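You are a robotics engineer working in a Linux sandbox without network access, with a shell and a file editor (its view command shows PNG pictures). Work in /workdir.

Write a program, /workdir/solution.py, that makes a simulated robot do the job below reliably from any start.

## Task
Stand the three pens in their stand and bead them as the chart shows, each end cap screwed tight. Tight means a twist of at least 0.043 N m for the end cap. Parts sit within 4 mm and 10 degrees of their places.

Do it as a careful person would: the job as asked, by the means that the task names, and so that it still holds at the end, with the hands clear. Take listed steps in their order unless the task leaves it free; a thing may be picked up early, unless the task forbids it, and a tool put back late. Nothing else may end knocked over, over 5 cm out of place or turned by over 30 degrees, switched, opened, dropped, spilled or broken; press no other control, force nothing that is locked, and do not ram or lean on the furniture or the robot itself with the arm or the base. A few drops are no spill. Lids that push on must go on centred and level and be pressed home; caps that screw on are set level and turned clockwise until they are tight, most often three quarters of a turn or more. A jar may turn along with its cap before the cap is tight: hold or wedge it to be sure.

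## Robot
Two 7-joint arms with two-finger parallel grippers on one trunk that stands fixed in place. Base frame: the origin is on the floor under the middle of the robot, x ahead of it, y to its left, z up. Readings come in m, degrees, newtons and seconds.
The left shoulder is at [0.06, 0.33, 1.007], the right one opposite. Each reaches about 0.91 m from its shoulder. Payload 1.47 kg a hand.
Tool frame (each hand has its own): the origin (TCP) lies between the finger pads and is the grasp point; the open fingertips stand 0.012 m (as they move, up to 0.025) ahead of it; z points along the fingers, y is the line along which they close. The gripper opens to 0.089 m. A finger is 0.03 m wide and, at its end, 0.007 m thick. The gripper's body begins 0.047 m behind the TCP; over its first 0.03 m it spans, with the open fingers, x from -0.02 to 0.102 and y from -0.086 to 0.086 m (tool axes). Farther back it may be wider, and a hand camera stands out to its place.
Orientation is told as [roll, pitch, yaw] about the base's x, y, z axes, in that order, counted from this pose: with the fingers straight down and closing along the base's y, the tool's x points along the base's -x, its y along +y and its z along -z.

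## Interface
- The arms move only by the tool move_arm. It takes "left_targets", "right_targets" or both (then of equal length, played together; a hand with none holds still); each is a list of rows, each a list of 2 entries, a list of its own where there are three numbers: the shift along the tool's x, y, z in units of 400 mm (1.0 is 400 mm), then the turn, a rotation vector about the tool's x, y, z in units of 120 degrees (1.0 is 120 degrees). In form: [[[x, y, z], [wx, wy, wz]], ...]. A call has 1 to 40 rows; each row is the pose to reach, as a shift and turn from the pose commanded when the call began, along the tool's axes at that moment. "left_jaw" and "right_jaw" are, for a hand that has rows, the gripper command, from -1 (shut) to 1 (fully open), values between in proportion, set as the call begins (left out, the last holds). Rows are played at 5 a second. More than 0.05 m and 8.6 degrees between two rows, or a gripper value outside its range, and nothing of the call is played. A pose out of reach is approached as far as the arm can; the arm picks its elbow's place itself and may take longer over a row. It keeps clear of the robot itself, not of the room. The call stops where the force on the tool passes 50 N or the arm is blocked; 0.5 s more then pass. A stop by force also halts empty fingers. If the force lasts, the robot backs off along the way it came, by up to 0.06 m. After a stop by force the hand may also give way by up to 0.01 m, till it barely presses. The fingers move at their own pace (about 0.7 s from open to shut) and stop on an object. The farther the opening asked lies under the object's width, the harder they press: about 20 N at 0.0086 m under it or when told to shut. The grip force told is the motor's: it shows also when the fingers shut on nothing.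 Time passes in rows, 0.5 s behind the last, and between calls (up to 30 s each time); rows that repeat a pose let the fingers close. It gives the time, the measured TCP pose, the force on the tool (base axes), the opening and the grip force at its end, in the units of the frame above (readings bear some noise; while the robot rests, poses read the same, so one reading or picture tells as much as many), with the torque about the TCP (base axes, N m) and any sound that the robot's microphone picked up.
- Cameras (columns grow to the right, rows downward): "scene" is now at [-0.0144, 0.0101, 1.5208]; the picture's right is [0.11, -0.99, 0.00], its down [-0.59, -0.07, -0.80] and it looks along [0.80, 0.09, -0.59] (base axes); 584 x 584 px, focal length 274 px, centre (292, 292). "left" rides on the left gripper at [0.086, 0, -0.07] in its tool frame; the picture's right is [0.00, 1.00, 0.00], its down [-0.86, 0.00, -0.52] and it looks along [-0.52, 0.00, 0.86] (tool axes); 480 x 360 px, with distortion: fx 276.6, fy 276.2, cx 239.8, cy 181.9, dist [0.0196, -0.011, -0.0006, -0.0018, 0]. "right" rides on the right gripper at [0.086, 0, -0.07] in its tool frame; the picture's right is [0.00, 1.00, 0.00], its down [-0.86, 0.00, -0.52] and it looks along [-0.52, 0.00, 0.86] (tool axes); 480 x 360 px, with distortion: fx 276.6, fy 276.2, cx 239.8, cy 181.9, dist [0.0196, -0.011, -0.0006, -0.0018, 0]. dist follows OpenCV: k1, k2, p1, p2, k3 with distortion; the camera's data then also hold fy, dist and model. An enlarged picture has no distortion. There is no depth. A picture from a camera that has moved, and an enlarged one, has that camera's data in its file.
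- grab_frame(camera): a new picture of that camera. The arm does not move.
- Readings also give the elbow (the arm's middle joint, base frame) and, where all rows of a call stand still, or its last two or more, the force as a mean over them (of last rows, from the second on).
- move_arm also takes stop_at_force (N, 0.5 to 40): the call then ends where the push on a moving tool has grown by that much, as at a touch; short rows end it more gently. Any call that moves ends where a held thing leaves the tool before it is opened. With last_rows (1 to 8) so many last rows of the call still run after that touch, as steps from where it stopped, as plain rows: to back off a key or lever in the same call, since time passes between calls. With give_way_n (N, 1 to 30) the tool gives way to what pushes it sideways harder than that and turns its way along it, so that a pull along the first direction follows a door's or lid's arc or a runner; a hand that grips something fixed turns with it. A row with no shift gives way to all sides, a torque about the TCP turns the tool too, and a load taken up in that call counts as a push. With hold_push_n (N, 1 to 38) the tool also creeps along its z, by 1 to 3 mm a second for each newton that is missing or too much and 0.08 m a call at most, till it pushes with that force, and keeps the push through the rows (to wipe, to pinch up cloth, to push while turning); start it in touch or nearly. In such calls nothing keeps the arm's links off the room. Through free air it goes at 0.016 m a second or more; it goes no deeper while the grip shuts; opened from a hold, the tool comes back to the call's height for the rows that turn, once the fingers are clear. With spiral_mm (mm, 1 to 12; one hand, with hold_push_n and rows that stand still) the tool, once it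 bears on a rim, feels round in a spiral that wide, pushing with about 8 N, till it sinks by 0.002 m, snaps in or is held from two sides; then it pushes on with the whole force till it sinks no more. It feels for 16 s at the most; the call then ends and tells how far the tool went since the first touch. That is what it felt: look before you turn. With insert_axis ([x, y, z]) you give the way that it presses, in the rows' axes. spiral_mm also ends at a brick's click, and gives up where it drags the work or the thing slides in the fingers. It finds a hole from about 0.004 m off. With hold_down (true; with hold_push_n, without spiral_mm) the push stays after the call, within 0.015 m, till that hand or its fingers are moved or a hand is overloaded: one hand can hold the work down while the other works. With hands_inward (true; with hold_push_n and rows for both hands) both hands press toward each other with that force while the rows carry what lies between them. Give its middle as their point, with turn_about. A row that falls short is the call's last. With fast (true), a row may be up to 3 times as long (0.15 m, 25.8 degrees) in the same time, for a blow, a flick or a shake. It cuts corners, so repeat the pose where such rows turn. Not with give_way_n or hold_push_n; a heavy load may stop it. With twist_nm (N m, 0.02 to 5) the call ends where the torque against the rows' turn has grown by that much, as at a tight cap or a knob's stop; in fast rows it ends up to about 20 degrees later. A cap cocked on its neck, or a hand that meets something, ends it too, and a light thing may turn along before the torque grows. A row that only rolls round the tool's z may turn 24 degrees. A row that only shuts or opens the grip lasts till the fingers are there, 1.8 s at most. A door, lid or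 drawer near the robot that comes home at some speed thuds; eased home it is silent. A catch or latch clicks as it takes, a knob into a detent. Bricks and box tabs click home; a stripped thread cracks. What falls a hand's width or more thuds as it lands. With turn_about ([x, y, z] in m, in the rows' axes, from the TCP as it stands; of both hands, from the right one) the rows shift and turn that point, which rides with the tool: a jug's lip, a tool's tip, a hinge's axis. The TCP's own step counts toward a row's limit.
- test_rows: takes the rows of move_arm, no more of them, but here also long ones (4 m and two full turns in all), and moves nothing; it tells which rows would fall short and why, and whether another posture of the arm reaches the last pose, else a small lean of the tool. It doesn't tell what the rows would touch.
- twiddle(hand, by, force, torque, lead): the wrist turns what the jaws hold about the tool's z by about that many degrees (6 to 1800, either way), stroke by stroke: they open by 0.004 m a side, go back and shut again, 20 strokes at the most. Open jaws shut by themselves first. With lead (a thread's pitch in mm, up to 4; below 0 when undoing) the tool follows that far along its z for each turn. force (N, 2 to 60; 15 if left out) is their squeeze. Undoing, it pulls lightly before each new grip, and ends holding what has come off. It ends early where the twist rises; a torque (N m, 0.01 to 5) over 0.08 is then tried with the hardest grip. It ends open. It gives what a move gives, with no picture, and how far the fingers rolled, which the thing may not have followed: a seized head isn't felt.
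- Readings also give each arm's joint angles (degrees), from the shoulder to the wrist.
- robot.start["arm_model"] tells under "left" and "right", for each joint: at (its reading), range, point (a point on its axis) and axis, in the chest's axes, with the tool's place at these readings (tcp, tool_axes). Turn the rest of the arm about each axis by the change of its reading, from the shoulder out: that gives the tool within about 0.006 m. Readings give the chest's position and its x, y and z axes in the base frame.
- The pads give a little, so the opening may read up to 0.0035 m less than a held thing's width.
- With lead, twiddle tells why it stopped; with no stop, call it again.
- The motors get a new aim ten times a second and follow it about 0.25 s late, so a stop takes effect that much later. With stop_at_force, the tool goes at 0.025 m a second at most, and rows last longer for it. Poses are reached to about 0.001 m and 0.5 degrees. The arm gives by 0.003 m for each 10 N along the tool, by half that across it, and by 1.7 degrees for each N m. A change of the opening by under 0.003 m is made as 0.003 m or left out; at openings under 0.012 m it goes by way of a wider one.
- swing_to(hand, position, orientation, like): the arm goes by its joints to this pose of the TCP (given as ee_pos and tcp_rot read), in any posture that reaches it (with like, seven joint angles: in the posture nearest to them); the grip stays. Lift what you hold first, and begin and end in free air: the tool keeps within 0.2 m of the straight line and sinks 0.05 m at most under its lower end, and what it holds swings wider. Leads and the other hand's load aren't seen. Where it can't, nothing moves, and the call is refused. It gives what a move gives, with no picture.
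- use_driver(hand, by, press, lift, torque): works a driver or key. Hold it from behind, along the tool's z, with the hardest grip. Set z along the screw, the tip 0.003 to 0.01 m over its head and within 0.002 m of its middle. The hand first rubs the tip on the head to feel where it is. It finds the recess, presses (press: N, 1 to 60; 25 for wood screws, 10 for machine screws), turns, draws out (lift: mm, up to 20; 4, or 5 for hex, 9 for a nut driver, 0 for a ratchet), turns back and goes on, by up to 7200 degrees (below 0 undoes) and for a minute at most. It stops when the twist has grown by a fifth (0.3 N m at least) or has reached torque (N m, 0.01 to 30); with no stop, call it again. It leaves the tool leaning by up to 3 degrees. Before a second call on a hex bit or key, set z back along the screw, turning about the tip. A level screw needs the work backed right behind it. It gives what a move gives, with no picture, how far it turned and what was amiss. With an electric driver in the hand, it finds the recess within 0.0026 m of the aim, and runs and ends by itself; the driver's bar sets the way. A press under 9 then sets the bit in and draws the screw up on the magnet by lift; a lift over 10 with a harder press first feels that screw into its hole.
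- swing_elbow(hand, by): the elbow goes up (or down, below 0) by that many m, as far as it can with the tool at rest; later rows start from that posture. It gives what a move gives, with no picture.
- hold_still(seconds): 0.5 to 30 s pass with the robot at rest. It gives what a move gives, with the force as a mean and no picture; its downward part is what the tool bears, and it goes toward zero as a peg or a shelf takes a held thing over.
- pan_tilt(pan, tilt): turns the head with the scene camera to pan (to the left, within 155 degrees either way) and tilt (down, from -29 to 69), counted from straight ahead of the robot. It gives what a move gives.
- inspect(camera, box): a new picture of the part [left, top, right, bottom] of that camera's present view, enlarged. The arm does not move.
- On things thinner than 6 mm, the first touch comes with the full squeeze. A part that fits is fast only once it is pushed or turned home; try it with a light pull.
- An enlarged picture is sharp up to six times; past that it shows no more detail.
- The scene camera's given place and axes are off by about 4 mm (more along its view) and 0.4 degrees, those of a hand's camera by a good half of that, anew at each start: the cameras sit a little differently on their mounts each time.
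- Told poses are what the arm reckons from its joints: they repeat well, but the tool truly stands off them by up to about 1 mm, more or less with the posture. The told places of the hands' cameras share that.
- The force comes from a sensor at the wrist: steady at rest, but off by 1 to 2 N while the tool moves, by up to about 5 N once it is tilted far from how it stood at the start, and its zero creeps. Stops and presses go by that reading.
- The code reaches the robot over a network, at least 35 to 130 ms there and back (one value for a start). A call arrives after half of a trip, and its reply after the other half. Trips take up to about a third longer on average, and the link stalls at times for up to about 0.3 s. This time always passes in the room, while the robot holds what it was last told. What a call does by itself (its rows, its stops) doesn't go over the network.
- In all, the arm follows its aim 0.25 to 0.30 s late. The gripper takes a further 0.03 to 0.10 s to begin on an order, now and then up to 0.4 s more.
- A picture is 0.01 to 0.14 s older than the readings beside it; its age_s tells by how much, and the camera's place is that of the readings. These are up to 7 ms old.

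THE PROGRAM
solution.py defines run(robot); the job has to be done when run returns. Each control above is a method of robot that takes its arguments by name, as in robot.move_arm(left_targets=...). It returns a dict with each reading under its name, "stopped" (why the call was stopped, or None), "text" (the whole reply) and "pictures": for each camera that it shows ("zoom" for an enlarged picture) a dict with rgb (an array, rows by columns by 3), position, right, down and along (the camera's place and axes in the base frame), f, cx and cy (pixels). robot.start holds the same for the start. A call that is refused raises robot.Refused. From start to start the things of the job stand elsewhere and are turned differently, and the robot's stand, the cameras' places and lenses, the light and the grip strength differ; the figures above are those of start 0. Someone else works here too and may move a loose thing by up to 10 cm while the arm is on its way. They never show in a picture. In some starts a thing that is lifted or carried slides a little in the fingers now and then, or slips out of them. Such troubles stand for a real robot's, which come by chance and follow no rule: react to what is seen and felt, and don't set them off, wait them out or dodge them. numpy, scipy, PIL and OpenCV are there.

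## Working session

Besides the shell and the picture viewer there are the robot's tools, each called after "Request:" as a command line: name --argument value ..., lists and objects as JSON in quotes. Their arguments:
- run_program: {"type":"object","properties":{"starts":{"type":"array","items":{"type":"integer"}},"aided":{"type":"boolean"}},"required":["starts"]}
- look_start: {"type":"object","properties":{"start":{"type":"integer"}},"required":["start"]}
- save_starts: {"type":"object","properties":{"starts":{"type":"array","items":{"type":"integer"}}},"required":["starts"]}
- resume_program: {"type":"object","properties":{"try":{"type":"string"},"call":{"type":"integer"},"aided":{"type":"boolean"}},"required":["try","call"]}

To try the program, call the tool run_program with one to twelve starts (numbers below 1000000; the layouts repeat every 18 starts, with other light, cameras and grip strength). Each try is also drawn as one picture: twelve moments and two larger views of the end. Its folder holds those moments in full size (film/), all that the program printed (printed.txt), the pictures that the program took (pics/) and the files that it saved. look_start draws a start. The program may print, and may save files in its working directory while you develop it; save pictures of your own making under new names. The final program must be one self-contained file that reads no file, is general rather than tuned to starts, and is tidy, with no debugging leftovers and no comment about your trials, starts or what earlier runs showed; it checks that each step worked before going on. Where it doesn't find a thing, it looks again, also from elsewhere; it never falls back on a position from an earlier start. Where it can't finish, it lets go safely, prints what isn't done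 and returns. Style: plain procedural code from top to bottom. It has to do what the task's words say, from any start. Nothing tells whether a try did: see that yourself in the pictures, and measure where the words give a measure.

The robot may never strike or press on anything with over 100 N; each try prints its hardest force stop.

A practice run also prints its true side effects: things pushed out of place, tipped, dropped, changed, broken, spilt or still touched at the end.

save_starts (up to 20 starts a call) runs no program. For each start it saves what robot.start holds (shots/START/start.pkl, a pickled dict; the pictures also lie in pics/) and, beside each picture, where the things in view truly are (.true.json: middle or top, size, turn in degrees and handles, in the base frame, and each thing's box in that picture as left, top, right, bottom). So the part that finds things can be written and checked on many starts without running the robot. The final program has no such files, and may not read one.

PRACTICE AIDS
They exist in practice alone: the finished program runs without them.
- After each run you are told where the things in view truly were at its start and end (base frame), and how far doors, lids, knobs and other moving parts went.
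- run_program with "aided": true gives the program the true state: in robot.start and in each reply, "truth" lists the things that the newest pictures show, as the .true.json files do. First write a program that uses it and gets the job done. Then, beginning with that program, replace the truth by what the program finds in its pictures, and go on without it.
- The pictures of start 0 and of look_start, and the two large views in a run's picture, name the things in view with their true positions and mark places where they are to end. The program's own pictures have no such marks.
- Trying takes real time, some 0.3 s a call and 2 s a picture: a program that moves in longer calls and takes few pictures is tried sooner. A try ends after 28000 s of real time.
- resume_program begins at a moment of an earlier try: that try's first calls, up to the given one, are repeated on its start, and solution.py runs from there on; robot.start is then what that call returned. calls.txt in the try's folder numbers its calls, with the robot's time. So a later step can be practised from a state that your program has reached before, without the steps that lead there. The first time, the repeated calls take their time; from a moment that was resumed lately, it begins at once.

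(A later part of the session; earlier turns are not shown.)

Request:
run_program --starts '[4,9,10]' --aided true

```text
start 4: the program ran to its end; ended at 48 s after 50 calls; force stops 0; side effects: none; picture: runs/011_start4/film.png
truly, at the start (base frame, m): pen stand middle [0.807, 0.021, 0.771], turned -90.0 degrees; pink pen middle [0.761, 0.302, 0.771], turned 0.0 degrees; pink round bead middle [0.726, -0.237, 0.758], turned -168.0 degrees; gold spacer bead middle [0.566, 0.401, 0.747], turned -89.0 degrees; white cube bead middle [0.631, -0.294, 0.757], turned -90.0 degrees; gold spacer bead middle [0.631, -0.084, 0.754], turned -60.0 degrees; pink round bead middle [0.546, 0.16, 0.748], turned -62.0 degrees; teal pen middle [0.805, 0.302, 0.771], turned 0.0 degrees; gold spacer bead middle [0.711, -0.122, 0.754], turned -40.0 degrees; yellow cube bead middle [0.683, -0.294, 0.757], turned -90.0 degrees; white round bead middle [0.816, -0.164, 0.758], turned 22.0 degrees; gold spacer bead middle [0.633, -0.132, 0.754], turned 127.0 degrees; purple pen middle [0.717, 0.301, 0.771], turned 0.0 degrees; purple round bead middle [0.683, -0.244, 0.758], turned -90.0 degrees; blue barrel bead middle [0.631, -0.244, 0.762], turned -90.0 degrees; white round bead middle [0.612, 0.178, 0.758], turned 168.0 degrees
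truly, at the end (base frame, m): pen stand middle [0.807, 0.021, 0.771], turned -90.0 degrees; pink pen middle [0.761, 0.302, 0.771], turned 0.0 degrees; pink round bead middle [0.726, -0.237, 0.758], turned -168.0 degrees; white cube bead middle [0.631, -0.294, 0.757], turned -90.0 degrees; gold spacer bead middle [0.631, -0.084, 0.754], turned -60.0 degrees; teal pen middle [0.805, 0.302, 0.771], turned 0.0 degrees; gold spacer bead middle [0.711, -0.122, 0.754], turned -40.0 degrees; yellow cube bead middle [0.683, -0.294, 0.757], turned -90.0 degrees; white round bead middle [0.816, -0.164, 0.758], turned 22.0 degrees; gold spacer bead middle [0.633, -0.132, 0.754], turned 127.0 degrees; purple pen middle [0.717, 0.301, 0.771], turned 0.0 degrees; purple round bead middle [0.683, -0.244, 0.758], turned -90.0 degrees; blue barrel bead middle [0.631, -0.244, 0.762], turned -90.0 degrees; gold spacer bead middle [0.762, -0.163, 0.754], turned -127.0 degrees; end cap middle [0.662, 0.021, 0.757], turned 0.0 degrees; end cap middle [0.666, -0.059, 0.757], turned 60.0 degrees
ik [-21. -19.  -0. 149.  11.   4. -12.] 0.0
3.3 left [0.5198 0.5194 1.0296] err [-0.2 -0.6 -0.4] mm [-0.3 -0.2 -0.3] deg F [-0.1, -0.1, 0.4] M [0.03, 0.02, 0.0] w 0.0888 0.1 q [-19 -20  -2 149  11   4 -12]  
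ik [ -4. -21.  -0. 150.   8.   4.  -8.] 0.0
6.7 right [ 0.5502 -0.3705  1.0302] err [ 0.2 -0.5  0.2] mm [-0.1 -0.1  0.2] deg F [0.1, -0.1, -0.3] M [0.01, -0.03, 0.01] w 0.0888 0.0 q [ -3 -21  -1 150   7   4  -8]  
ik [ 22.  38.  -0. 100.  -0.  -5.   0.] 0.0
10.9 left [0.7438 0.0484 0.8898] err [-0.4  1.4  0.8] mm [ 0.   0.1 -0.1] deg F [-0.1, -0.1, 0.4] M [0.05, 0.01, 0.03] w 0.0888 0.1 q [ 22  38   0 100   2  -5  -2]  
ik [-21. -19.  -0. 149.  11.   4. -12.] 0.0
30.2 left [0.5195 0.5206 1.0297] err [-0.5  0.6 -0.3] mm [-0.   0.1  0. ] deg F [-0.3, -0.1, 0.1] M [0.04, -0.03, 0.0] w 0.0888 0.0 q [-21 -20   0 149  11   4 -12]  
ik [25. 41. -0. 95. -0. -3. -0.] 0.0
32.3 right [ 0.745  -0.0077  0.889 ] err [-0.5  0.2 -0. ] mm [ 0.2  0.1 -0.1] deg F [0.2, -0.4, -0.4] M [0.06, -0.03, 0.06] w 0.0888 0.1 q [25 41  0 95  1 -3 -1]  
ik [ -4. -21.  -0. 150.   8.   4.  -8.] 0.0
48.4 right [ 0.5509 -0.3699  1.03  ] err [0.9 0.1 0. ] mm [-0.1  0.1 -0. ] deg F [0.3, -0.1, -0.2] M [0.0, 0.0, 0.02] w 0.05 0.1 q [ -3 -21  -1 150   4   4  -6]

start 9: the program ran to its end; ended at 47 s after 48 calls; force stops 0; side effects: none; picture: runs/011_start9/film.png
truly, at the start (base frame, m): pen stand middle [0.803, -0.124, 0.771], turned 173.0 degrees; pink pen middle [0.753, 0.212, 0.771], turned 0.0 degrees; pink round bead middle [0.772, -0.34, 0.758], turned -91.0 degrees; gold spacer bead middle [0.568, 0.181, 0.754], turned -127.0 degrees; white cube bead middle [0.621, -0.383, 0.757], turned -90.0 degrees; gold spacer bead middle [0.623, -0.183, 0.754], turned -130.0 degrees; pink round bead middle [0.576, 0.363, 0.748], turned 72.0 degrees; teal pen middle [0.797, 0.212, 0.771], turned 0.0 degrees; gold spacer bead middle [0.75, -0.224, 0.754], turned -40.0 degrees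; teal round bead middle [0.664, 0.142, 0.758], turned -153.0 degrees; yellow cube bead middle [0.673, -0.383, 0.757], turned -90.0 degrees; white round bead middle [0.621, -0.273, 0.758], turned -59.0 degrees; gold spacer bead middle [0.75, -0.276, 0.754], turned 35.0 degrees; purple pen middle [0.709, 0.212, 0.771], turned 0.0 degrees; purple round bead middle [0.673, -0.333, 0.758], turned -90.0 degrees; blue barrel bead middle [0.621, -0.333, 0.762], turned -90.0 degrees
truly, at the end (base frame, m): pen stand middle [0.803, -0.124, 0.771], turned 173.0 degrees; pink pen middle [0.753, 0.212, 0.771], turned 0.0 degrees; pink round bead middle [0.772, -0.34, 0.758], turned -91.0 degrees; white cube bead middle [0.621, -0.383, 0.757], turned -90.0 degrees; gold spacer bead middle [0.623, -0.183, 0.754], turned -130.0 degrees; teal pen middle [0.797, 0.212, 0.771], turned 0.0 degrees; gold spacer bead middle [0.75, -0.224, 0.754], turned -40.0 degrees; yellow cube bead middle [0.673, -0.383, 0.757], turned -90.0 degrees; white round bead middle [0.621, -0.273, 0.758], turned -59.0 degrees; gold spacer bead middle [0.75, -0.276, 0.754], turned 35.0 degrees; purple pen middle [0.709, 0.212, 0.771], turned 0.0 degrees; purple round bead middle [0.673, -0.333, 0.758], turned -90.0 degrees; blue barrel bead middle [0.621, -0.333, 0.762], turned -90.0 degrees; gold spacer bead middle [0.809, -0.23, 0.754], turned -9.0 degrees; end cap middle [0.669, -0.053, 0.757], turned 36.0 degrees; end cap middle [0.637, -0.152, 0.757], turned -149.0 degrees
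ik [-21. -19.  -0. 149.  11.   4. -12.] 0.0
3.5 left [0.5195 0.5198 1.0299] err [-0.5 -0.2 -0.1] mm [-0.2 -0.2 -0. ] deg F [0.4, -0.1, -0.4] M [0.02, 0.01, 0.02] w 0.0889 0.2 q [-22 -20   1 149  14   4 -14]  
ik [ -4. -21.  -0. 150.   8.   4.  -8.] 0.0
6.8 right [ 0.5503 -0.37    1.0299] err [ 0.3  0.  -0.1] mm [-0.1  0.2  0.2] deg F [-0.2, -0.2, 0.1] M [0.02, -0.02, 0.03] w 0.0889 0.0 q [ -4 -21   0 150   7   4  -8]  
ik [31. 49. -0. 80. -0.  4.  0.] 0.0
10.7 left [ 0.7453 -0.0888  0.8893] err [ 0.3 -0.2  0.3] mm [ 0.  -0.1  0.2] deg F [-0.2, -0.3, -0.1] M [0.04, -0.02, 0.03] w 0.0889 0.0 q [32 49  0 80  0  4  1]  
ik [-21. -19.  -0. 149.  11.   4. -12.] 0.0
29.5 left [0.5201 0.5197 1.0303] err [ 0.1 -0.3  0.3] mm [ 0.  -0.1  0.1] deg F [0.3, -0.4, -0.4] M [0.07, -0.02, 0.05] w 0.0889 0.1 q [-21 -20  -1 149  10   4 -11]  
ik [ 15.  32.  -0. 110.   0.  -9.  -0.] 0.0
31.4 right [ 0.7375 -0.1424  0.8892] err [-0.  -0.2  0.2] mm [-0.   0.1 -0.1] deg F [0.2, -0.1, -0.1] M [0.0, 0.01, 0.01] w 0.0889 0.1 q [ 16  32   0 110   0  -9   0]  
ik [ -4. -21.  -0. 150.   8.   4.  -8.] 0.0
46.8 right [ 0.5497 -0.3702  1.0302] err [-0.3 -0.2  0.2] mm [ 0.1 -0.1  0. ] deg F [0.2, -0.2, -0.3] M [0.01, -0.03, 0.03] w 0.0499 0.0 q [ -2 -21  -2 150   6   4  -7]

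start 10: the program ran to its end; ended at 47 s after 48 calls; force stops 0; side effects: none; picture: runs/011_start10/film.png
truly, at the start (base frame, m): pen stand middle [0.771, 0.027, 0.771], turned 94.0 degrees; pink pen middle [0.753, 0.312, 0.771], turned 0.0 degrees; pink round bead middle [0.73, -0.226, 0.758], turned 119.0 degrees; gold spacer bead middle [0.666, 0.168, 0.754], turned -16.0 degrees; white cube bead middle [0.621, -0.283, 0.757], turned -90.0 degrees; gold spacer bead middle [0.732, -0.103, 0.754], turned 66.0 degrees; pink round bead middle [0.624, 0.441, 0.748], turned -15.0 degrees; teal pen middle [0.797, 0.312, 0.771], turned 0.0 degrees; gold spacer bead middle [0.635, -0.079, 0.754], turned 112.0 degrees; teal round bead middle [0.617, 0.148, 0.758], turned -42.0 degrees; yellow cube bead middle [0.673, -0.283, 0.757], turned -90.0 degrees; white round bead middle [0.647, -0.167, 0.758], turned -10.0 degrees; gold spacer bead middle [0.71, -0.138, 0.754], turned -176.0 degrees; purple pen middle [0.709, 0.312, 0.771], turned 0.0 degrees; purple round bead middle [0.673, -0.233, 0.758], turned -90.0 degrees; blue barrel bead middle [0.621, -0.233, 0.762], turned -90.0 degrees
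truly, at the end (base frame, m): pen stand middle [0.771, 0.027, 0.771], turned 94.0 degrees; pink pen middle [0.753, 0.312, 0.771], turned 0.0 degrees; pink round bead middle [0.73, -0.226, 0.758], turned 119.0 degrees; white cube bead middle [0.621, -0.283, 0.757], turned -90.0 degrees; gold spacer bead middle [0.732, -0.103, 0.754], turned 66.0 degrees; teal pen middle [0.797, 0.312, 0.771], turned 0.0 degrees; gold spacer bead middle [0.635, -0.079, 0.754], turned 112.0 degrees; yellow cube bead middle [0.673, -0.283, 0.757], turned -90.0 degrees; white round bead middle [0.647, -0.167, 0.758], turned -10.0 degrees; gold spacer bead middle [0.71, -0.138, 0.754], turned -176.0 degrees; purple pen middle [0.709, 0.312, 0.771], turned 0.0 degrees; purple round bead middle [0.673, -0.233, 0.758], turned -90.0 degrees; blue barrel bead middle [0.621, -0.233, 0.762], turned -90.0 degrees; gold spacer bead middle [0.675, -0.109, 0.754], turned 128.0 degrees; end cap middle [0.665, 0.103, 0.757], turned -81.0 degrees; end cap middle [0.653, 0.032, 0.757], turned 0.0 degrees
ik [-21. -19.  -0. 149.  11.   4. -12.] 0.0
3.6 left [0.5197 0.5199 1.03  ] err [-0.3 -0.1  0. ] mm [ 0.1  0.  -0. ] deg F [0.2, -0.4, 0.0] M [0.04, 0.02, 0.06] w 0.0889 0.1 q [-22 -20   0 149  11   4 -12]  
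ik [ -4. -21.  -0. 150.   8.   4.  -8.] 0.0
7.0 right [ 0.5497 -0.3697  1.0302] err [-0.3  0.3  0.2] mm [ 0.2 -0.   0. ] deg F [-1.5, 1.4, -1.7] M [-0.15, -0.34, -0.13] w 0.0889 0.1 q [ -3 -21  -1 150   7   4  -8]  
ik [ 23.  33.  -0. 110.   0.  -9.  -0.] 0.0
10.7 left [0.7084 0.0539 0.8888] err [-0.1  0.3 -0.2] mm [-0.1  0.1  0.1] deg F [0.9, -0.2, -0.3] M [0.01, 0.05, -0.01] w 0.0889 0.0 q [ 23  32   0 110   2  -9  -2]  
ik [-21. -19.  -0. 149.  11.   4. -12.] 0.0
28.2 left [0.5194 0.5201 1.0303] err [-0.6  0.1  0.3] mm [ 0.2 -0.  -0.2] deg F [0.3, 0.0, -0.3] M [0.0, 0.0, 0.01] w 0.0889 0.0 q [-20 -20  -1 149  10   4 -12]  
ik [ 27.  36.  -0. 104.   0.  -6.  -0.] 0.0
30.3 right [ 0.7104 -0.0034  0.889 ] err [ 0.1  0.1 -0. ] mm [ 0.1  0.3 -0.1] deg F [-1.3, 0.1, -1.7] M [0.08, -0.31, -0.07] w 0.0889 0.0 q [ 26  36   0 103  -3  -6   2]  
ik [ -4. -21.  -0. 150.   8.   4.  -8.] 0.0
47.4 right [ 0.5492 -0.3702  1.0305] err [-0.8 -0.2  0.5] mm [ 0.1 -0.1 -0.2] deg F [-1.9, 1.2, -1.8] M [-0.15, -0.4, -0.12] w 0.05 0.0 q [ -4 -21   0 150   7   4  -7]
```

```bash
cd /workdir; ls runs | tail -3; d=$(ls -d runs/*|tail -1); ls $d; cut -c1-200 $d/printed.txt | head -20
```

```text
011_start10
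011_start4
011_start9
calls.txt
data.pkl
film
film.png
pics
printed.txt
solution.py
ik [-21. -19.  -0. 149.  11.   4. -12.] 0.0
3.5 left [0.5195 0.5198 1.0299] err [-0.5 -0.2 -0.1] mm [-0.2 -0.2 -0. ] deg F [0.4, -0.1, -0.4] M [0.02, 0.01, 0.02] w 0.0889 0.2 q [-22 -20   1 149  14   4 -14]  
ik [ -4. -21.  -0. 150.   8.   4.  -8.] 0.0
6.8 right [ 0.5503 -0.37    1.0299] err [ 0.3  0.  -0.1] mm [-0.1  0.2  0.2] deg F [-0.2, -0.2, 0.1] M [0.02, -0.02, 0.03] w 0.0889 0.0 q [ -4 -21   0 150   7   4  -8]  
ik [31. 49. -0. 80. -0.  4.  0.] 0.0
10.7 left [ 0.7453 -0.0888  0.8893] err [ 0.3 -0.2  0.3] mm [ 0.  -0.1  0.2] deg F [-0.2, -0.3, -0.1] M [0.04, -0.02, 0.03] w 0.0889 0.0 q [32 49  0 80  0  4  1]  
ik [-21. -19.  -0. 149.  11.   4. -12.] 0.0
29.5 left [0.5201 0.5197 1.0303] err [ 0.1 -0.3  0.3] mm [ 0.  -0.1  0.1] deg F [0.3, -0.4, -0.4] M [0.07, -0.02, 0.05] w 0.0889 0.1 q [-21 -20  -1 149  10   4 -11]  
ik [ 15.  32.  -0. 110.   0.  -9.  -0.] 0.0
31.4 right [ 0.7375 -0.1424  0.8892] err [-0.  -0.2  0.2] mm [-0.   0.1 -0.1] deg F [0.2, -0.1, -0.1] M [0.0, 0.01, 0.01] w 0.0889 0.1 q [ 16  32   0 110   0  -9   0]  
ik [ -4. -21.  -0. 150.   8.   4.  -8.] 0.0
46.8 right [ 0.5497 -0.3702  1.0302] err [-0.3 -0.2  0.2] mm [ 0.1 -0.1  0. ] deg F [0.2, -0.2, -0.3] M [0.01, -0.03, 0.03] w 0.0499 0.0 q [ -2 -21  -2 150   6   4  -7]  
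```

```bash
cd /workdir && ls && cat lib1.py
```

```text
kin.py
lib0.py
lib1.py
mont.py
pics
runs
shots
solution.py
start0
tab.py
import numpy as np, cv2, time, pickle
from scipy.spatial.transform import Rotation as Rot
R0=np.diag([-1.,1,-1])
def rpy2R(r): return Rot.from_euler('xyz',r,degrees=True).as_matrix()@R0
def R2rpy(R): return Rot.from_matrix(R@R0).as_euler('xyz',degrees=True)
def tool(az,t,roll=0):
    a,t=np.radians(az),np.radians(t)
    z=np.array([np.sin(t)*np.cos(a),np.sin(t)*np.sin(a),-np.cos(t)]); x=np.array([np.cos(t)*np.cos(a),np.cos(t)*np.sin(a),np.sin(t)])
    return np.column_stack([x,np.cross(z,x),z])@Rot.from_euler('z',roll,degrees=True).as_matrix()
S={'cmd':{}}
def upd(r):
    S['r']=r; return r
def pose(h):
    r=S['r']; return np.array(r[h+'_ee_pos']),rpy2R(r[h+'_tcp_rot'])
def init(robot):
    S['robot']=robot; upd(robot.start)
    if 'left_ee_pos' not in robot.start: upd(robot.hold_still(seconds=0.5))
    for h in ('left','right'): S['cmd'][h]=pose(h)
def rows_for(h,wps,step,ang,hold=0):
    p0,Q0=S['cmd'][h]; rows=[]; pa,Qa=p0,Q0
    for p,R in wps:
        p=np.array(p,float); w=Rot.from_matrix(Qa.T@R).as_rotvec()
        n=int(max(np.ceil(np.linalg.norm(p-pa)/step),np.ceil(np.degrees(np.linalg.norm(w))/ang),1))
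        for k in range(1,n+1):
            pk=pa+(p-pa)*k/n; Qk=Qa@Rot.from_rotvec(w*k/n).as_matrix()
            rows.append([(Q0.T@(pk-p0)/0.4).tolist(),(Rot.from_matrix(Q0.T@Qk).as_rotvec(degrees=True)/120).tolist()])
        pa,Qa=p,R
    return rows+[rows[-1]]*hold
def jawv(w): return float(np.clip(2*w/0.089-1,-1,1))
def go(h,p,R=None,w=None,step=0.04,ang=8,hold=0,via=(),say=True,**kw):
    if R is None: R=S['cmd'][h][1]
    if p is None: p=S['cmd'][h][0]
    a={h+'_targets':rows_for(h,list(via)+[(p,R)],step,ang,hold)}
    if w is not None: a[h+'_jaw']=jawv(w)
    r=upd(S['robot'].move_arm(**a,**kw))
    S['cmd'][h]=(np.array(p,float),R) if not r['stopped'] else pose(h)
    if say: show(h,p,R)
    return r
def show(h,p=None,R=None):
    r=S['r']; P,Q=pose(h); e=''
    if p is not None: e='err %s mm %s deg'%(((P-p)*1000).round(1),Rot.from_matrix(Q@R.T).as_rotvec(degrees=True).round(1))
    known={'stopped','text','clock','pictures','truth','chest position','chest axes','head pan, tilt'}
    ex={k:v for k,v in r.items() if k not in known and not k.startswith(('left_','right_')) and 'joints allow' not in k}
    print(r['clock'],h,P,e,'F',r[h+'_contact_force'],'M',r[h+'_moment'],'w',r[h+'_grip_width'],r[h+'_grip_force'],'q',np.round(r[h+'_joint angles']).astype(int),r['stopped'] or '',ex or '')
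def swing(h,p,R,like):
    r=upd(S['robot'].swing_to(hand=h,position=list(map(float,p)),orientation=R2rpy(R).tolist(),like=like)); S['cmd'][h]=(np.array(p,float),R); show(h,p,R); return r
def still(s=0.5,h=None):
    r=upd(S['robot'].hold_still(seconds=s))
    if h: show(h,*S['cmd'][h])
    return r
def grab(c):
    r=S['robot'].grab_frame(camera=c); S['truth']=r.get('truth'); return r['pictures'][c]
def zoom(c,box):
    r=S['robot'].inspect(camera=c,box=[int(b) for b in box]); S['truth']=r.get('truth'); return r['pictures']['zoom']
CAM=np.array([0.086,0,-0.07]); CR=np.array([[0,1,0],[-0.8564,0,-0.5162],[-0.5162,0,0.8564]])
def zoom_at(h,P,mag):
    p,R=pose(h); d=CR@(R.T@(np.array(P)-p)-CAM); u=240+276.6*d[0]/d[2]; v=182+276.6*d[1]/d[2]
    a,b=240/mag,180/mag; u=np.clip(u,a,480-a); v=np.clip(v,b,360-b)
    return zoom(h,[u-a,v-b,u+a,v+b])
def zoom_scene(P,mag):
    c=S.get('sc') or grab('scene'); S['sc']=c; d=np.array(P)-c['position']; u=292+c['f']*(d@c['right'])/(d@c['along']); v=292+c['f']*(d@c['down'])/(d@c['along']); a=292/mag
    return zoom('scene',[u-a,v-a,u+a,v+a])
from scipy.optimize import least_squares
AM={'left': {'at': [63.4, -15.26, -39.84, 109.14, -9.76, 82.76, -154.2], 'range': [[-175.0, 175.0], [-116.0, 118.0], [-175.0, 175.0], [-3.0, 181.0], [-175.0, 175.0], [-95.0, 178.0], [-175.0, 175.0]], 'point': [[0.06, 0.33, 0.0], [0.06, 0.33, 0.0], [0.0255, 0.3989, 0.2827], [0.073, 0.3792, 0.2933], [0.3932, 0.239, 0.3261], [0.3932, 0.239, 0.3261], [0.4617, 0.2058, 0.2291]], 'axis': [[0.0, 0.0, -1.0], [0.8942, 0.4477, 0.0], [0.1178, -0.2353, -0.9648], [0.4099, 0.8964, -0.1686], [-0.8931, 0.432, 0.1255], [0.4354, 0.9003, -0.0003], [-0.0004, 0.0006, 1.0]], 'slides': [False, False, False, False, False, False, False], 'tcp': [0.4617, 0.2057, 0.0793], 'tool_axes': [[-1.0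, 0.0001, -0.0003], [0.0001, 1.0, -0.0006], [0.0004, -0.0006, -1.0]]}, 'right': {'at': [83.31, -19.25, -49.76, 116.0, -14.93, 77.18, -141.43], 'range': [[-175.0, 175.0], [-116.0, 118.0], [-175.0, 175.0], [-3.0, 181.0], [-175.0, 175.0], [-95.0, 178.0], [-175.0, 175.0]], 'point': [[0.06, -0.33, 0.0], [0.06, -0.33, 0.0], [0.0487, -0.4259, 0.2766], [0.0923, -0.3988, 0.2878], [0.3788, -0.1958, 0.2846], [0.3788, -0.1958, 0.2846], [0.4381, -0.1484, 0.1876]], 'axis': [[0.0, 0.0, 1.0], [-0.9932, 0.1165, 0.0], [-0.0384, -0.3275, 0.9441], [-0.5577, 0.791, 0.2517], [0.7621, 0.6081, -0.2224], [-0.6236, 0.7817, 0.0006], [-0.0007, 0.0002, -1.0]], 'slides': [False, False, False, False, False, False, False], 'tcp': [0.438, -0.1484, 0.0378], 'tool_axes': [[-1.0, -0.0002, 0.0007], [-0.0002, 1.0, 0.0002], [-0.0007, 0.0002, -1.0]]}}
CH=np.array([0,0,1.007])
def fk(h,q):
    m=AM[h]; R=np.eye(3); t=np.zeros(3); pts=[]
    for a,p,ax,qq in zip(m['at'],m['point'],m['axis'],q):
        p=np.array(p); ax=np.array(ax)/np.linalg.norm(ax)
        pts.append(R@p+t+CH)
        Ri=cv2.Rodrigues(ax*np.radians(qq-a))[0]
        t=R@(p-Ri@p)+t; R=R@Ri
    return R@np.array(m['tcp'])+t+CH, R@np.array(m['tool_axes']).T, np.array(pts)
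def ik(h,p,R,q7=0):
    rg=np.array(AM[h]['range']); s=1 if h=='right' else -1
    q0=np.array([s*np.degrees(np.arctan2(p[1]+0.33*s,p[0]-0.06)),30,0,100,0,10,q7])
    W=np.array([.02,.001,.02,.001,.005,.001,.001])
    def f(q):
        P,Rr,_=fk(h,q)
        return np.r_[(P-p)*1000,Rot.from_matrix(Rr@R.T).as_rotvec()*300,(q-q0)*W]
    s=least_squares(f,q0,bounds=(rg[:,0]+2,rg[:,1]-2))
    return s.x,np.linalg.norm(s.fun[:6])
def sw(h,p,R,q7=0):
    q,e=ik(h,np.array(p,float),R,q7); print('ik',q.round(),round(e,2)); return swing(h,p,R,q.tolist())
def truth(name):
    return [t for t in (S.get('truth') or []) if t['name']==name]
T=46.8
UP=np.array([0,0,1.])
CORNER=np.array([-0.015,0,0.025])
def at(P,R,g): return np.array(P)-R@g
def tr(*names,near=None):
    out=[]
    for t in S.get('truth') or []:
        if t['name'] in names and (near is None or np.linalg.norm(np.array(t['centre'][:2])-near[:2])<0.03): out.append('%s %s y%d t%d'%(t['name'],t['centre'],t['yaw'],t['tilt']))
    print('   TRUTH',' | '.join(out))
```

```bash
cd /workdir && diff lib1.py solution.py; cat kin.py; cat mont.py; ls runs; nproc; free -g
```

```text
95a96,131
> D=[]
> def rec(tag,pic,h=None):
>     D.append(dict(tag=tag,pic=pic,truth=S.get('truth'),hand=h,pose=pose(h) if h else None,w=S['r'][h+'_grip_width'] if h else None))
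> def radial(h,P): return np.degrees(np.arctan2(P[1]-(0.33 if h=='left' else -0.33),P[0]-0.06))
> def run(robot):
>     init(robot)
>     import builtins
>     PARK={'left':([0.52,0.52,1.03],tool(20,T)),'right':([0.55,-0.37,1.03],tool(-3,T))}
>     for h in PARK: sw(h,*PARK[h])
>     upd(robot.pan_tilt(pan=0,tilt=46)); S['sc']=grab('scene'); rec('scene',S['sc'])
>     things={}
>     for y in (0.40,0.135,-0.135,-0.40):
>         rec('tile',zoom_scene([0.68,y,0.75],4.5))
>         for t in S['truth']: things[t['name'],tuple(t['centre'])]=t
>     st=[t for t in things.values() if t['name']=='pen stand'][0]; C=np.array(st['centre'])
>     for h in PARK:
>         R=tool(radial(h,C),T); f=np.array([R[0,2],R[1,2],0]); f/=np.linalg.norm(f)
>         sw(h,at(C+[0,0,0.09]-0.06*f,R,CORNER),R); still(0.5)
>         rec('stand',grab(h),h); rec('stand2',zoom(h,[120,40,360,220]),h); rec('fingers',zoom(h,[60,90,420,360]),h)
>         items=[t for t in things.values() if ('bead' in t['name'] or 'cap' in t['name']) and 'board' not in t['name'] and (t['centre'][1]>C[1])==(h=='left')]
>         rng=np.random.default_rng(int(abs(C[1])*1e4+robot.start['head pan, tilt'][1]*10)); rng.shuffle(items)
>         items=sorted(items,key=lambda t:-(t['tilt']%180>5))[:6]
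>         for t in items:
>             B=np.array(t['centre']); B[2]=0.75; R=tool(radial(h,B),T); f=np.array([R[0,2],R[1,2],0]); f/=np.linalg.norm(f)
>             go(h,at(B+[0,0,0.05],R,CORNER),R,w=0.05,via=[(at(B+[0,0,0.1],R,CORNER),R)],say=False)
>             rec('hover '+t['name'],zoom_at(h,B,3),h)
>             if t['tilt']%180>5:
>                 l=np.cross(UP,f)
>                 for d in (-0.09*f,-0.04*f+0.1*l,-0.04*f-0.1*l):
>                     go(h,at(B+[0,0,0.05]+d,R,CORNER),R,say=False); rec('side '+t['name'],zoom_at(h,B,6),h)
>         if h=='left':
>             P=np.mean([t['centre'] for t in things.values() if t['name'].endswith(' pen')],axis=0); R=tool(0,T)
>             go(h,at(P+[-0.06,0,0.07],R,CORNER),R,w=0.089,say=False); rec('pens',zoom_at(h,P,1.7),h)
>         go(h,S['cmd'][h][0]+[0,0,0.1],say=False)
>         sw(h,*PARK[h])
>     pickle.dump(dict(D=D,things=list(things.values())),open('data.pkl','wb'))
import numpy as np, pickle, json
from scipy.spatial.transform import Rotation as Rot
from scipy.optimize import least_squares
st=pickle.load(open('/workdir/shots/0/start.pkl','rb'))
AM=st['arm_model']; CH=np.array([0,0,1.007])
def fk(h,q):
    m=AM[h]; R=np.eye(3); t=np.zeros(3); pts=[]
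    for a,p,ax,qq in zip(m['at'],m['point'],m['axis'],q):
        p=np.array(p); ax=np.array(ax)/np.linalg.norm(ax)
        pts.append(R@p+t+CH)
        Ri=Rot.from_rotvec(ax*np.radians(qq-a)).as_matrix()
        t=R@(p-Ri@p)+t; R=R@Ri
    return R@np.array(m['tcp'])+t+CH, R@np.array(m['tool_axes']).T, np.array(pts)
def tool(az,t,roll=0):
    a,t=np.radians(az),np.radians(t)
    z=np.array([np.sin(t)*np.cos(a),np.sin(t)*np.sin(a),-np.cos(t)]); x=np.array([np.cos(t)*np.cos(a),np.cos(t)*np.sin(a),np.sin(t)])
    return np.column_stack([x,np.cross(z,x),z])@Rot.from_euler('z',roll,degrees=True).as_matrix()
def ik(h,p,R,q0):
    rg=np.array(AM[h]['range'])
    def f(q):
        P,Rr,_=fk(h,q)
        return np.r_[(P-p)*1000,Rot.from_matrix(Rr@R.T).as_rotvec()*300,(q-q0)*0.002]
    s=least_squares(f,np.clip(q0,rg[:,0]+3,rg[:,1]-3),bounds=(rg[:,0]+2,rg[:,1]-2))
    return s.x,np.linalg.norm(s.fun[:6])
def ray(c,u,v):
    return np.array(c['along'])+np.array(c['right'])*(u-c['cx'])/c['f']+np.array(c['down'])*(v-c['cy'])/c['f']
def onz(c,u,v,z):
    d=ray(c,u,v); p=np.array(c['position']); return p+d*(z-p[2])/d[2]
if __name__=='__main__':
    c=json.load(open('runs/003_start0/pics/005_scene.json'))
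    for u,v,z in [(479,376,.74),(118,351,.74),(196,235,.74),(398,351,.75),(176,336,.75),(438,500,0),(415,447,0),(238,274,.74),(333,280,.74)]: print(u,v,onz(c,u,v,z).round(3))
    for h,p,az,t in [('left',[.798,.082,.93],-18,47),('left',[.798,-.128,.93],-32,47),('left',[.798,-.128,.82],-32,78),('left',[.58,.43,.78],10,47),('right',[.62,-.23,.78],10,47),('right',[.798,.022,.93],25,47),('right',[.798,.142,.82],32,78)]:
        q,e=ik(h,np.array(p),tool(az,t),np.array([0,20,0,90,0,40,0.])); print(h,p,q.round(),round(e,2),fk(h,q)[2][[3,4]].round(3).tolist())
    print(fk('left',np.zeros(7))); print(fk('right',np.zeros(7)))
import sys,glob,cv2,numpy as np,os
# mont.py rundir cols [numbers...]
d=sys.argv[1]; cols=int(sys.argv[2]); fs=sorted(glob.glob(d+'/pics/*.png'),key=lambda f:int(os.path.basename(f).split('_')[0]))
fs=[f for f in fs if not os.path.basename(f).startswith('000')]
if len(sys.argv)>3:
    sel=[]
    for a in sys.argv[3:]:
        if '-' in a: x,y=a.split('-'); sel+=list(range(int(x),int(y)+1))
        else: sel.append(int(a))
    fs=[f for f in fs if int(os.path.basename(f).split('_')[0]) in sel]
W=int(os.environ.get('W',480)); H=W*3//4
ims=[]
for f in fs:
    i=cv2.imread(f); s=min(W/i.shape[1],H/i.shape[0]); i=cv2.resize(i,None,fx=s,fy=s,interpolation=cv2.INTER_AREA); o=np.zeros((H,W,3),np.uint8); o[:min(H,i.shape[0]),:min(W,i.shape[1])]=i[:H,:W]
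    cv2.putText(o,os.path.basename(f)[:-4],(3,14),0,0.45,(0,255,255),1); ims.append(o)
while len(ims)%cols: ims.append(ims[0]*0)
cv2.imwrite('/workdir/pics/m.png',np.vstack([np.hstack(ims[i:i+cols]) for i in range(0,len(ims),cols)])); print(len(fs))
002_start1
003_start0
004_start0
005_start0
006_start0
007_start0
008_start0
009_start0
010_start0
011_start10
011_start4
011_start9
2
               total        used        free      shared  buff/cache   available
Mem:               3           0           3           0           0           3
Swap:              0           0           0
```

```bash
cd /workdir && ls runs/011_start4 runs/011_start4/pics | head -80; W=400 python3 mont.py runs/011_start4 5 1-20
```

```text
runs/011_start4:
calls.txt
data.pkl
film
film.png
pics
printed.txt
solution.py

runs/011_start4/pics:
000_left.json
000_left.png
000_right.json
000_right.png
000_scene.json
000_scene.png
005_scene.json
005_scene.png
006_zoom.json
006_zoom.png
007_zoom.json
007_zoom.png
008_zoom.json
008_zoom.png
009_zoom.json
009_zoom.png
012_left.json
012_left.png
013_zoom.json
013_zoom.png
014_zoom.json
014_zoom.png
017_zoom.json
017_zoom.png
019_zoom.json
019_zoom.png
021_zoom.json
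021_zoom.png
023_zoom.json
023_zoom.png
026_zoom.json
026_zoom.png
028_zoom.json
028_zoom.png
030_zoom.json
030_zoom.png
033_zoom.json
033_zoom.png
039_right.json
039_right.png
040_zoom.json
040_zoom.png
041_zoom.json
041_zoom.png
043_zoom.json
043_zoom.png
045_zoom.json
045_zoom.png
048_zoom.json
048_zoom.png
050_zoom.json
050_zoom.png
052_zoom.json
052_zoom.png
055_zoom.json
055_zoom.png
10
```

View /workdir/pics/m.png

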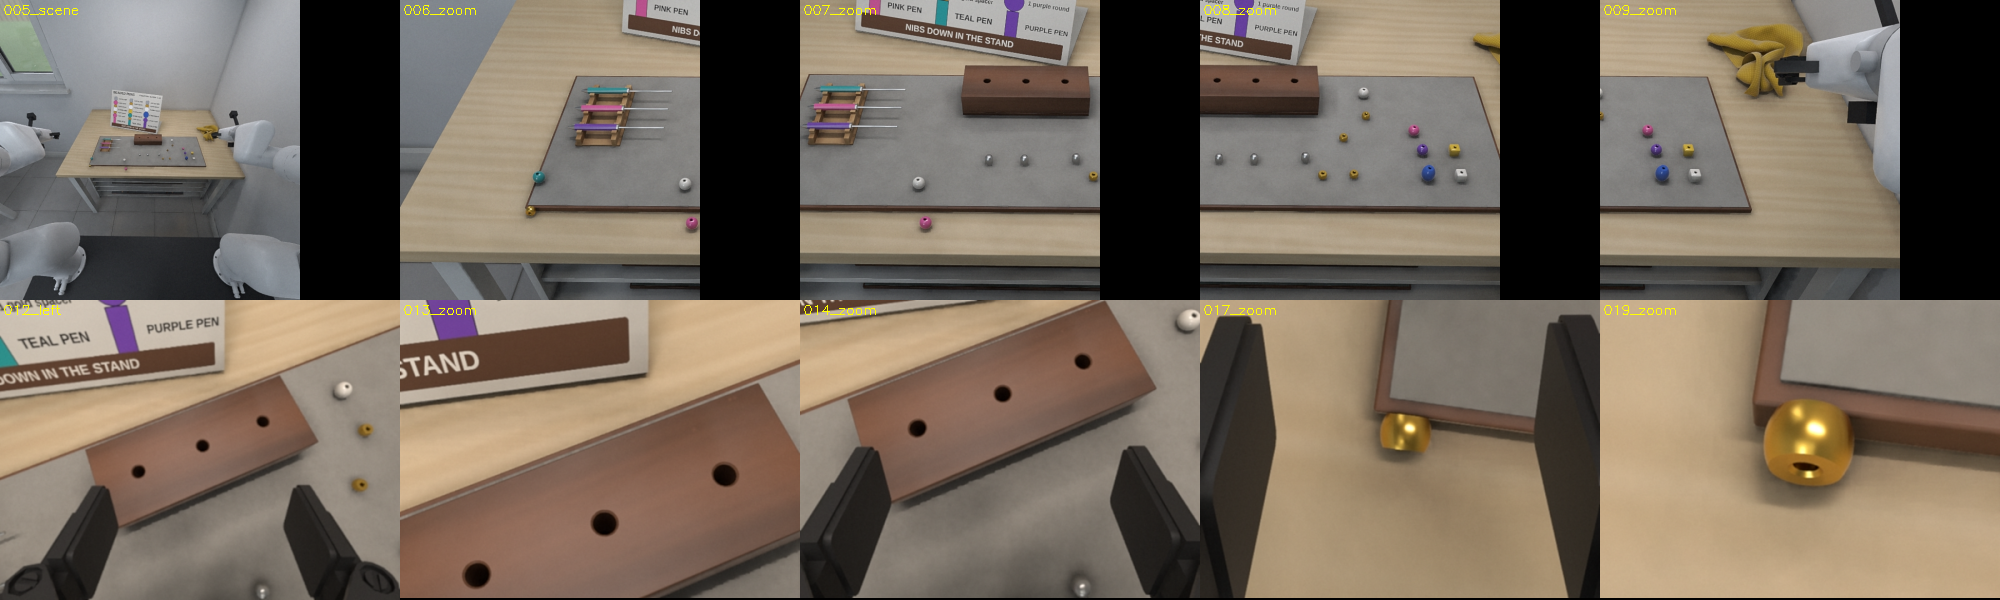

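```bash
cd /workdir && W=330 python3 mont.py runs/011_start4 6 21-80; cp pics/m.png pics/m1.png; W=330 python3 mont.py runs/011_start10 6 6-80
```

```text
15
23
```

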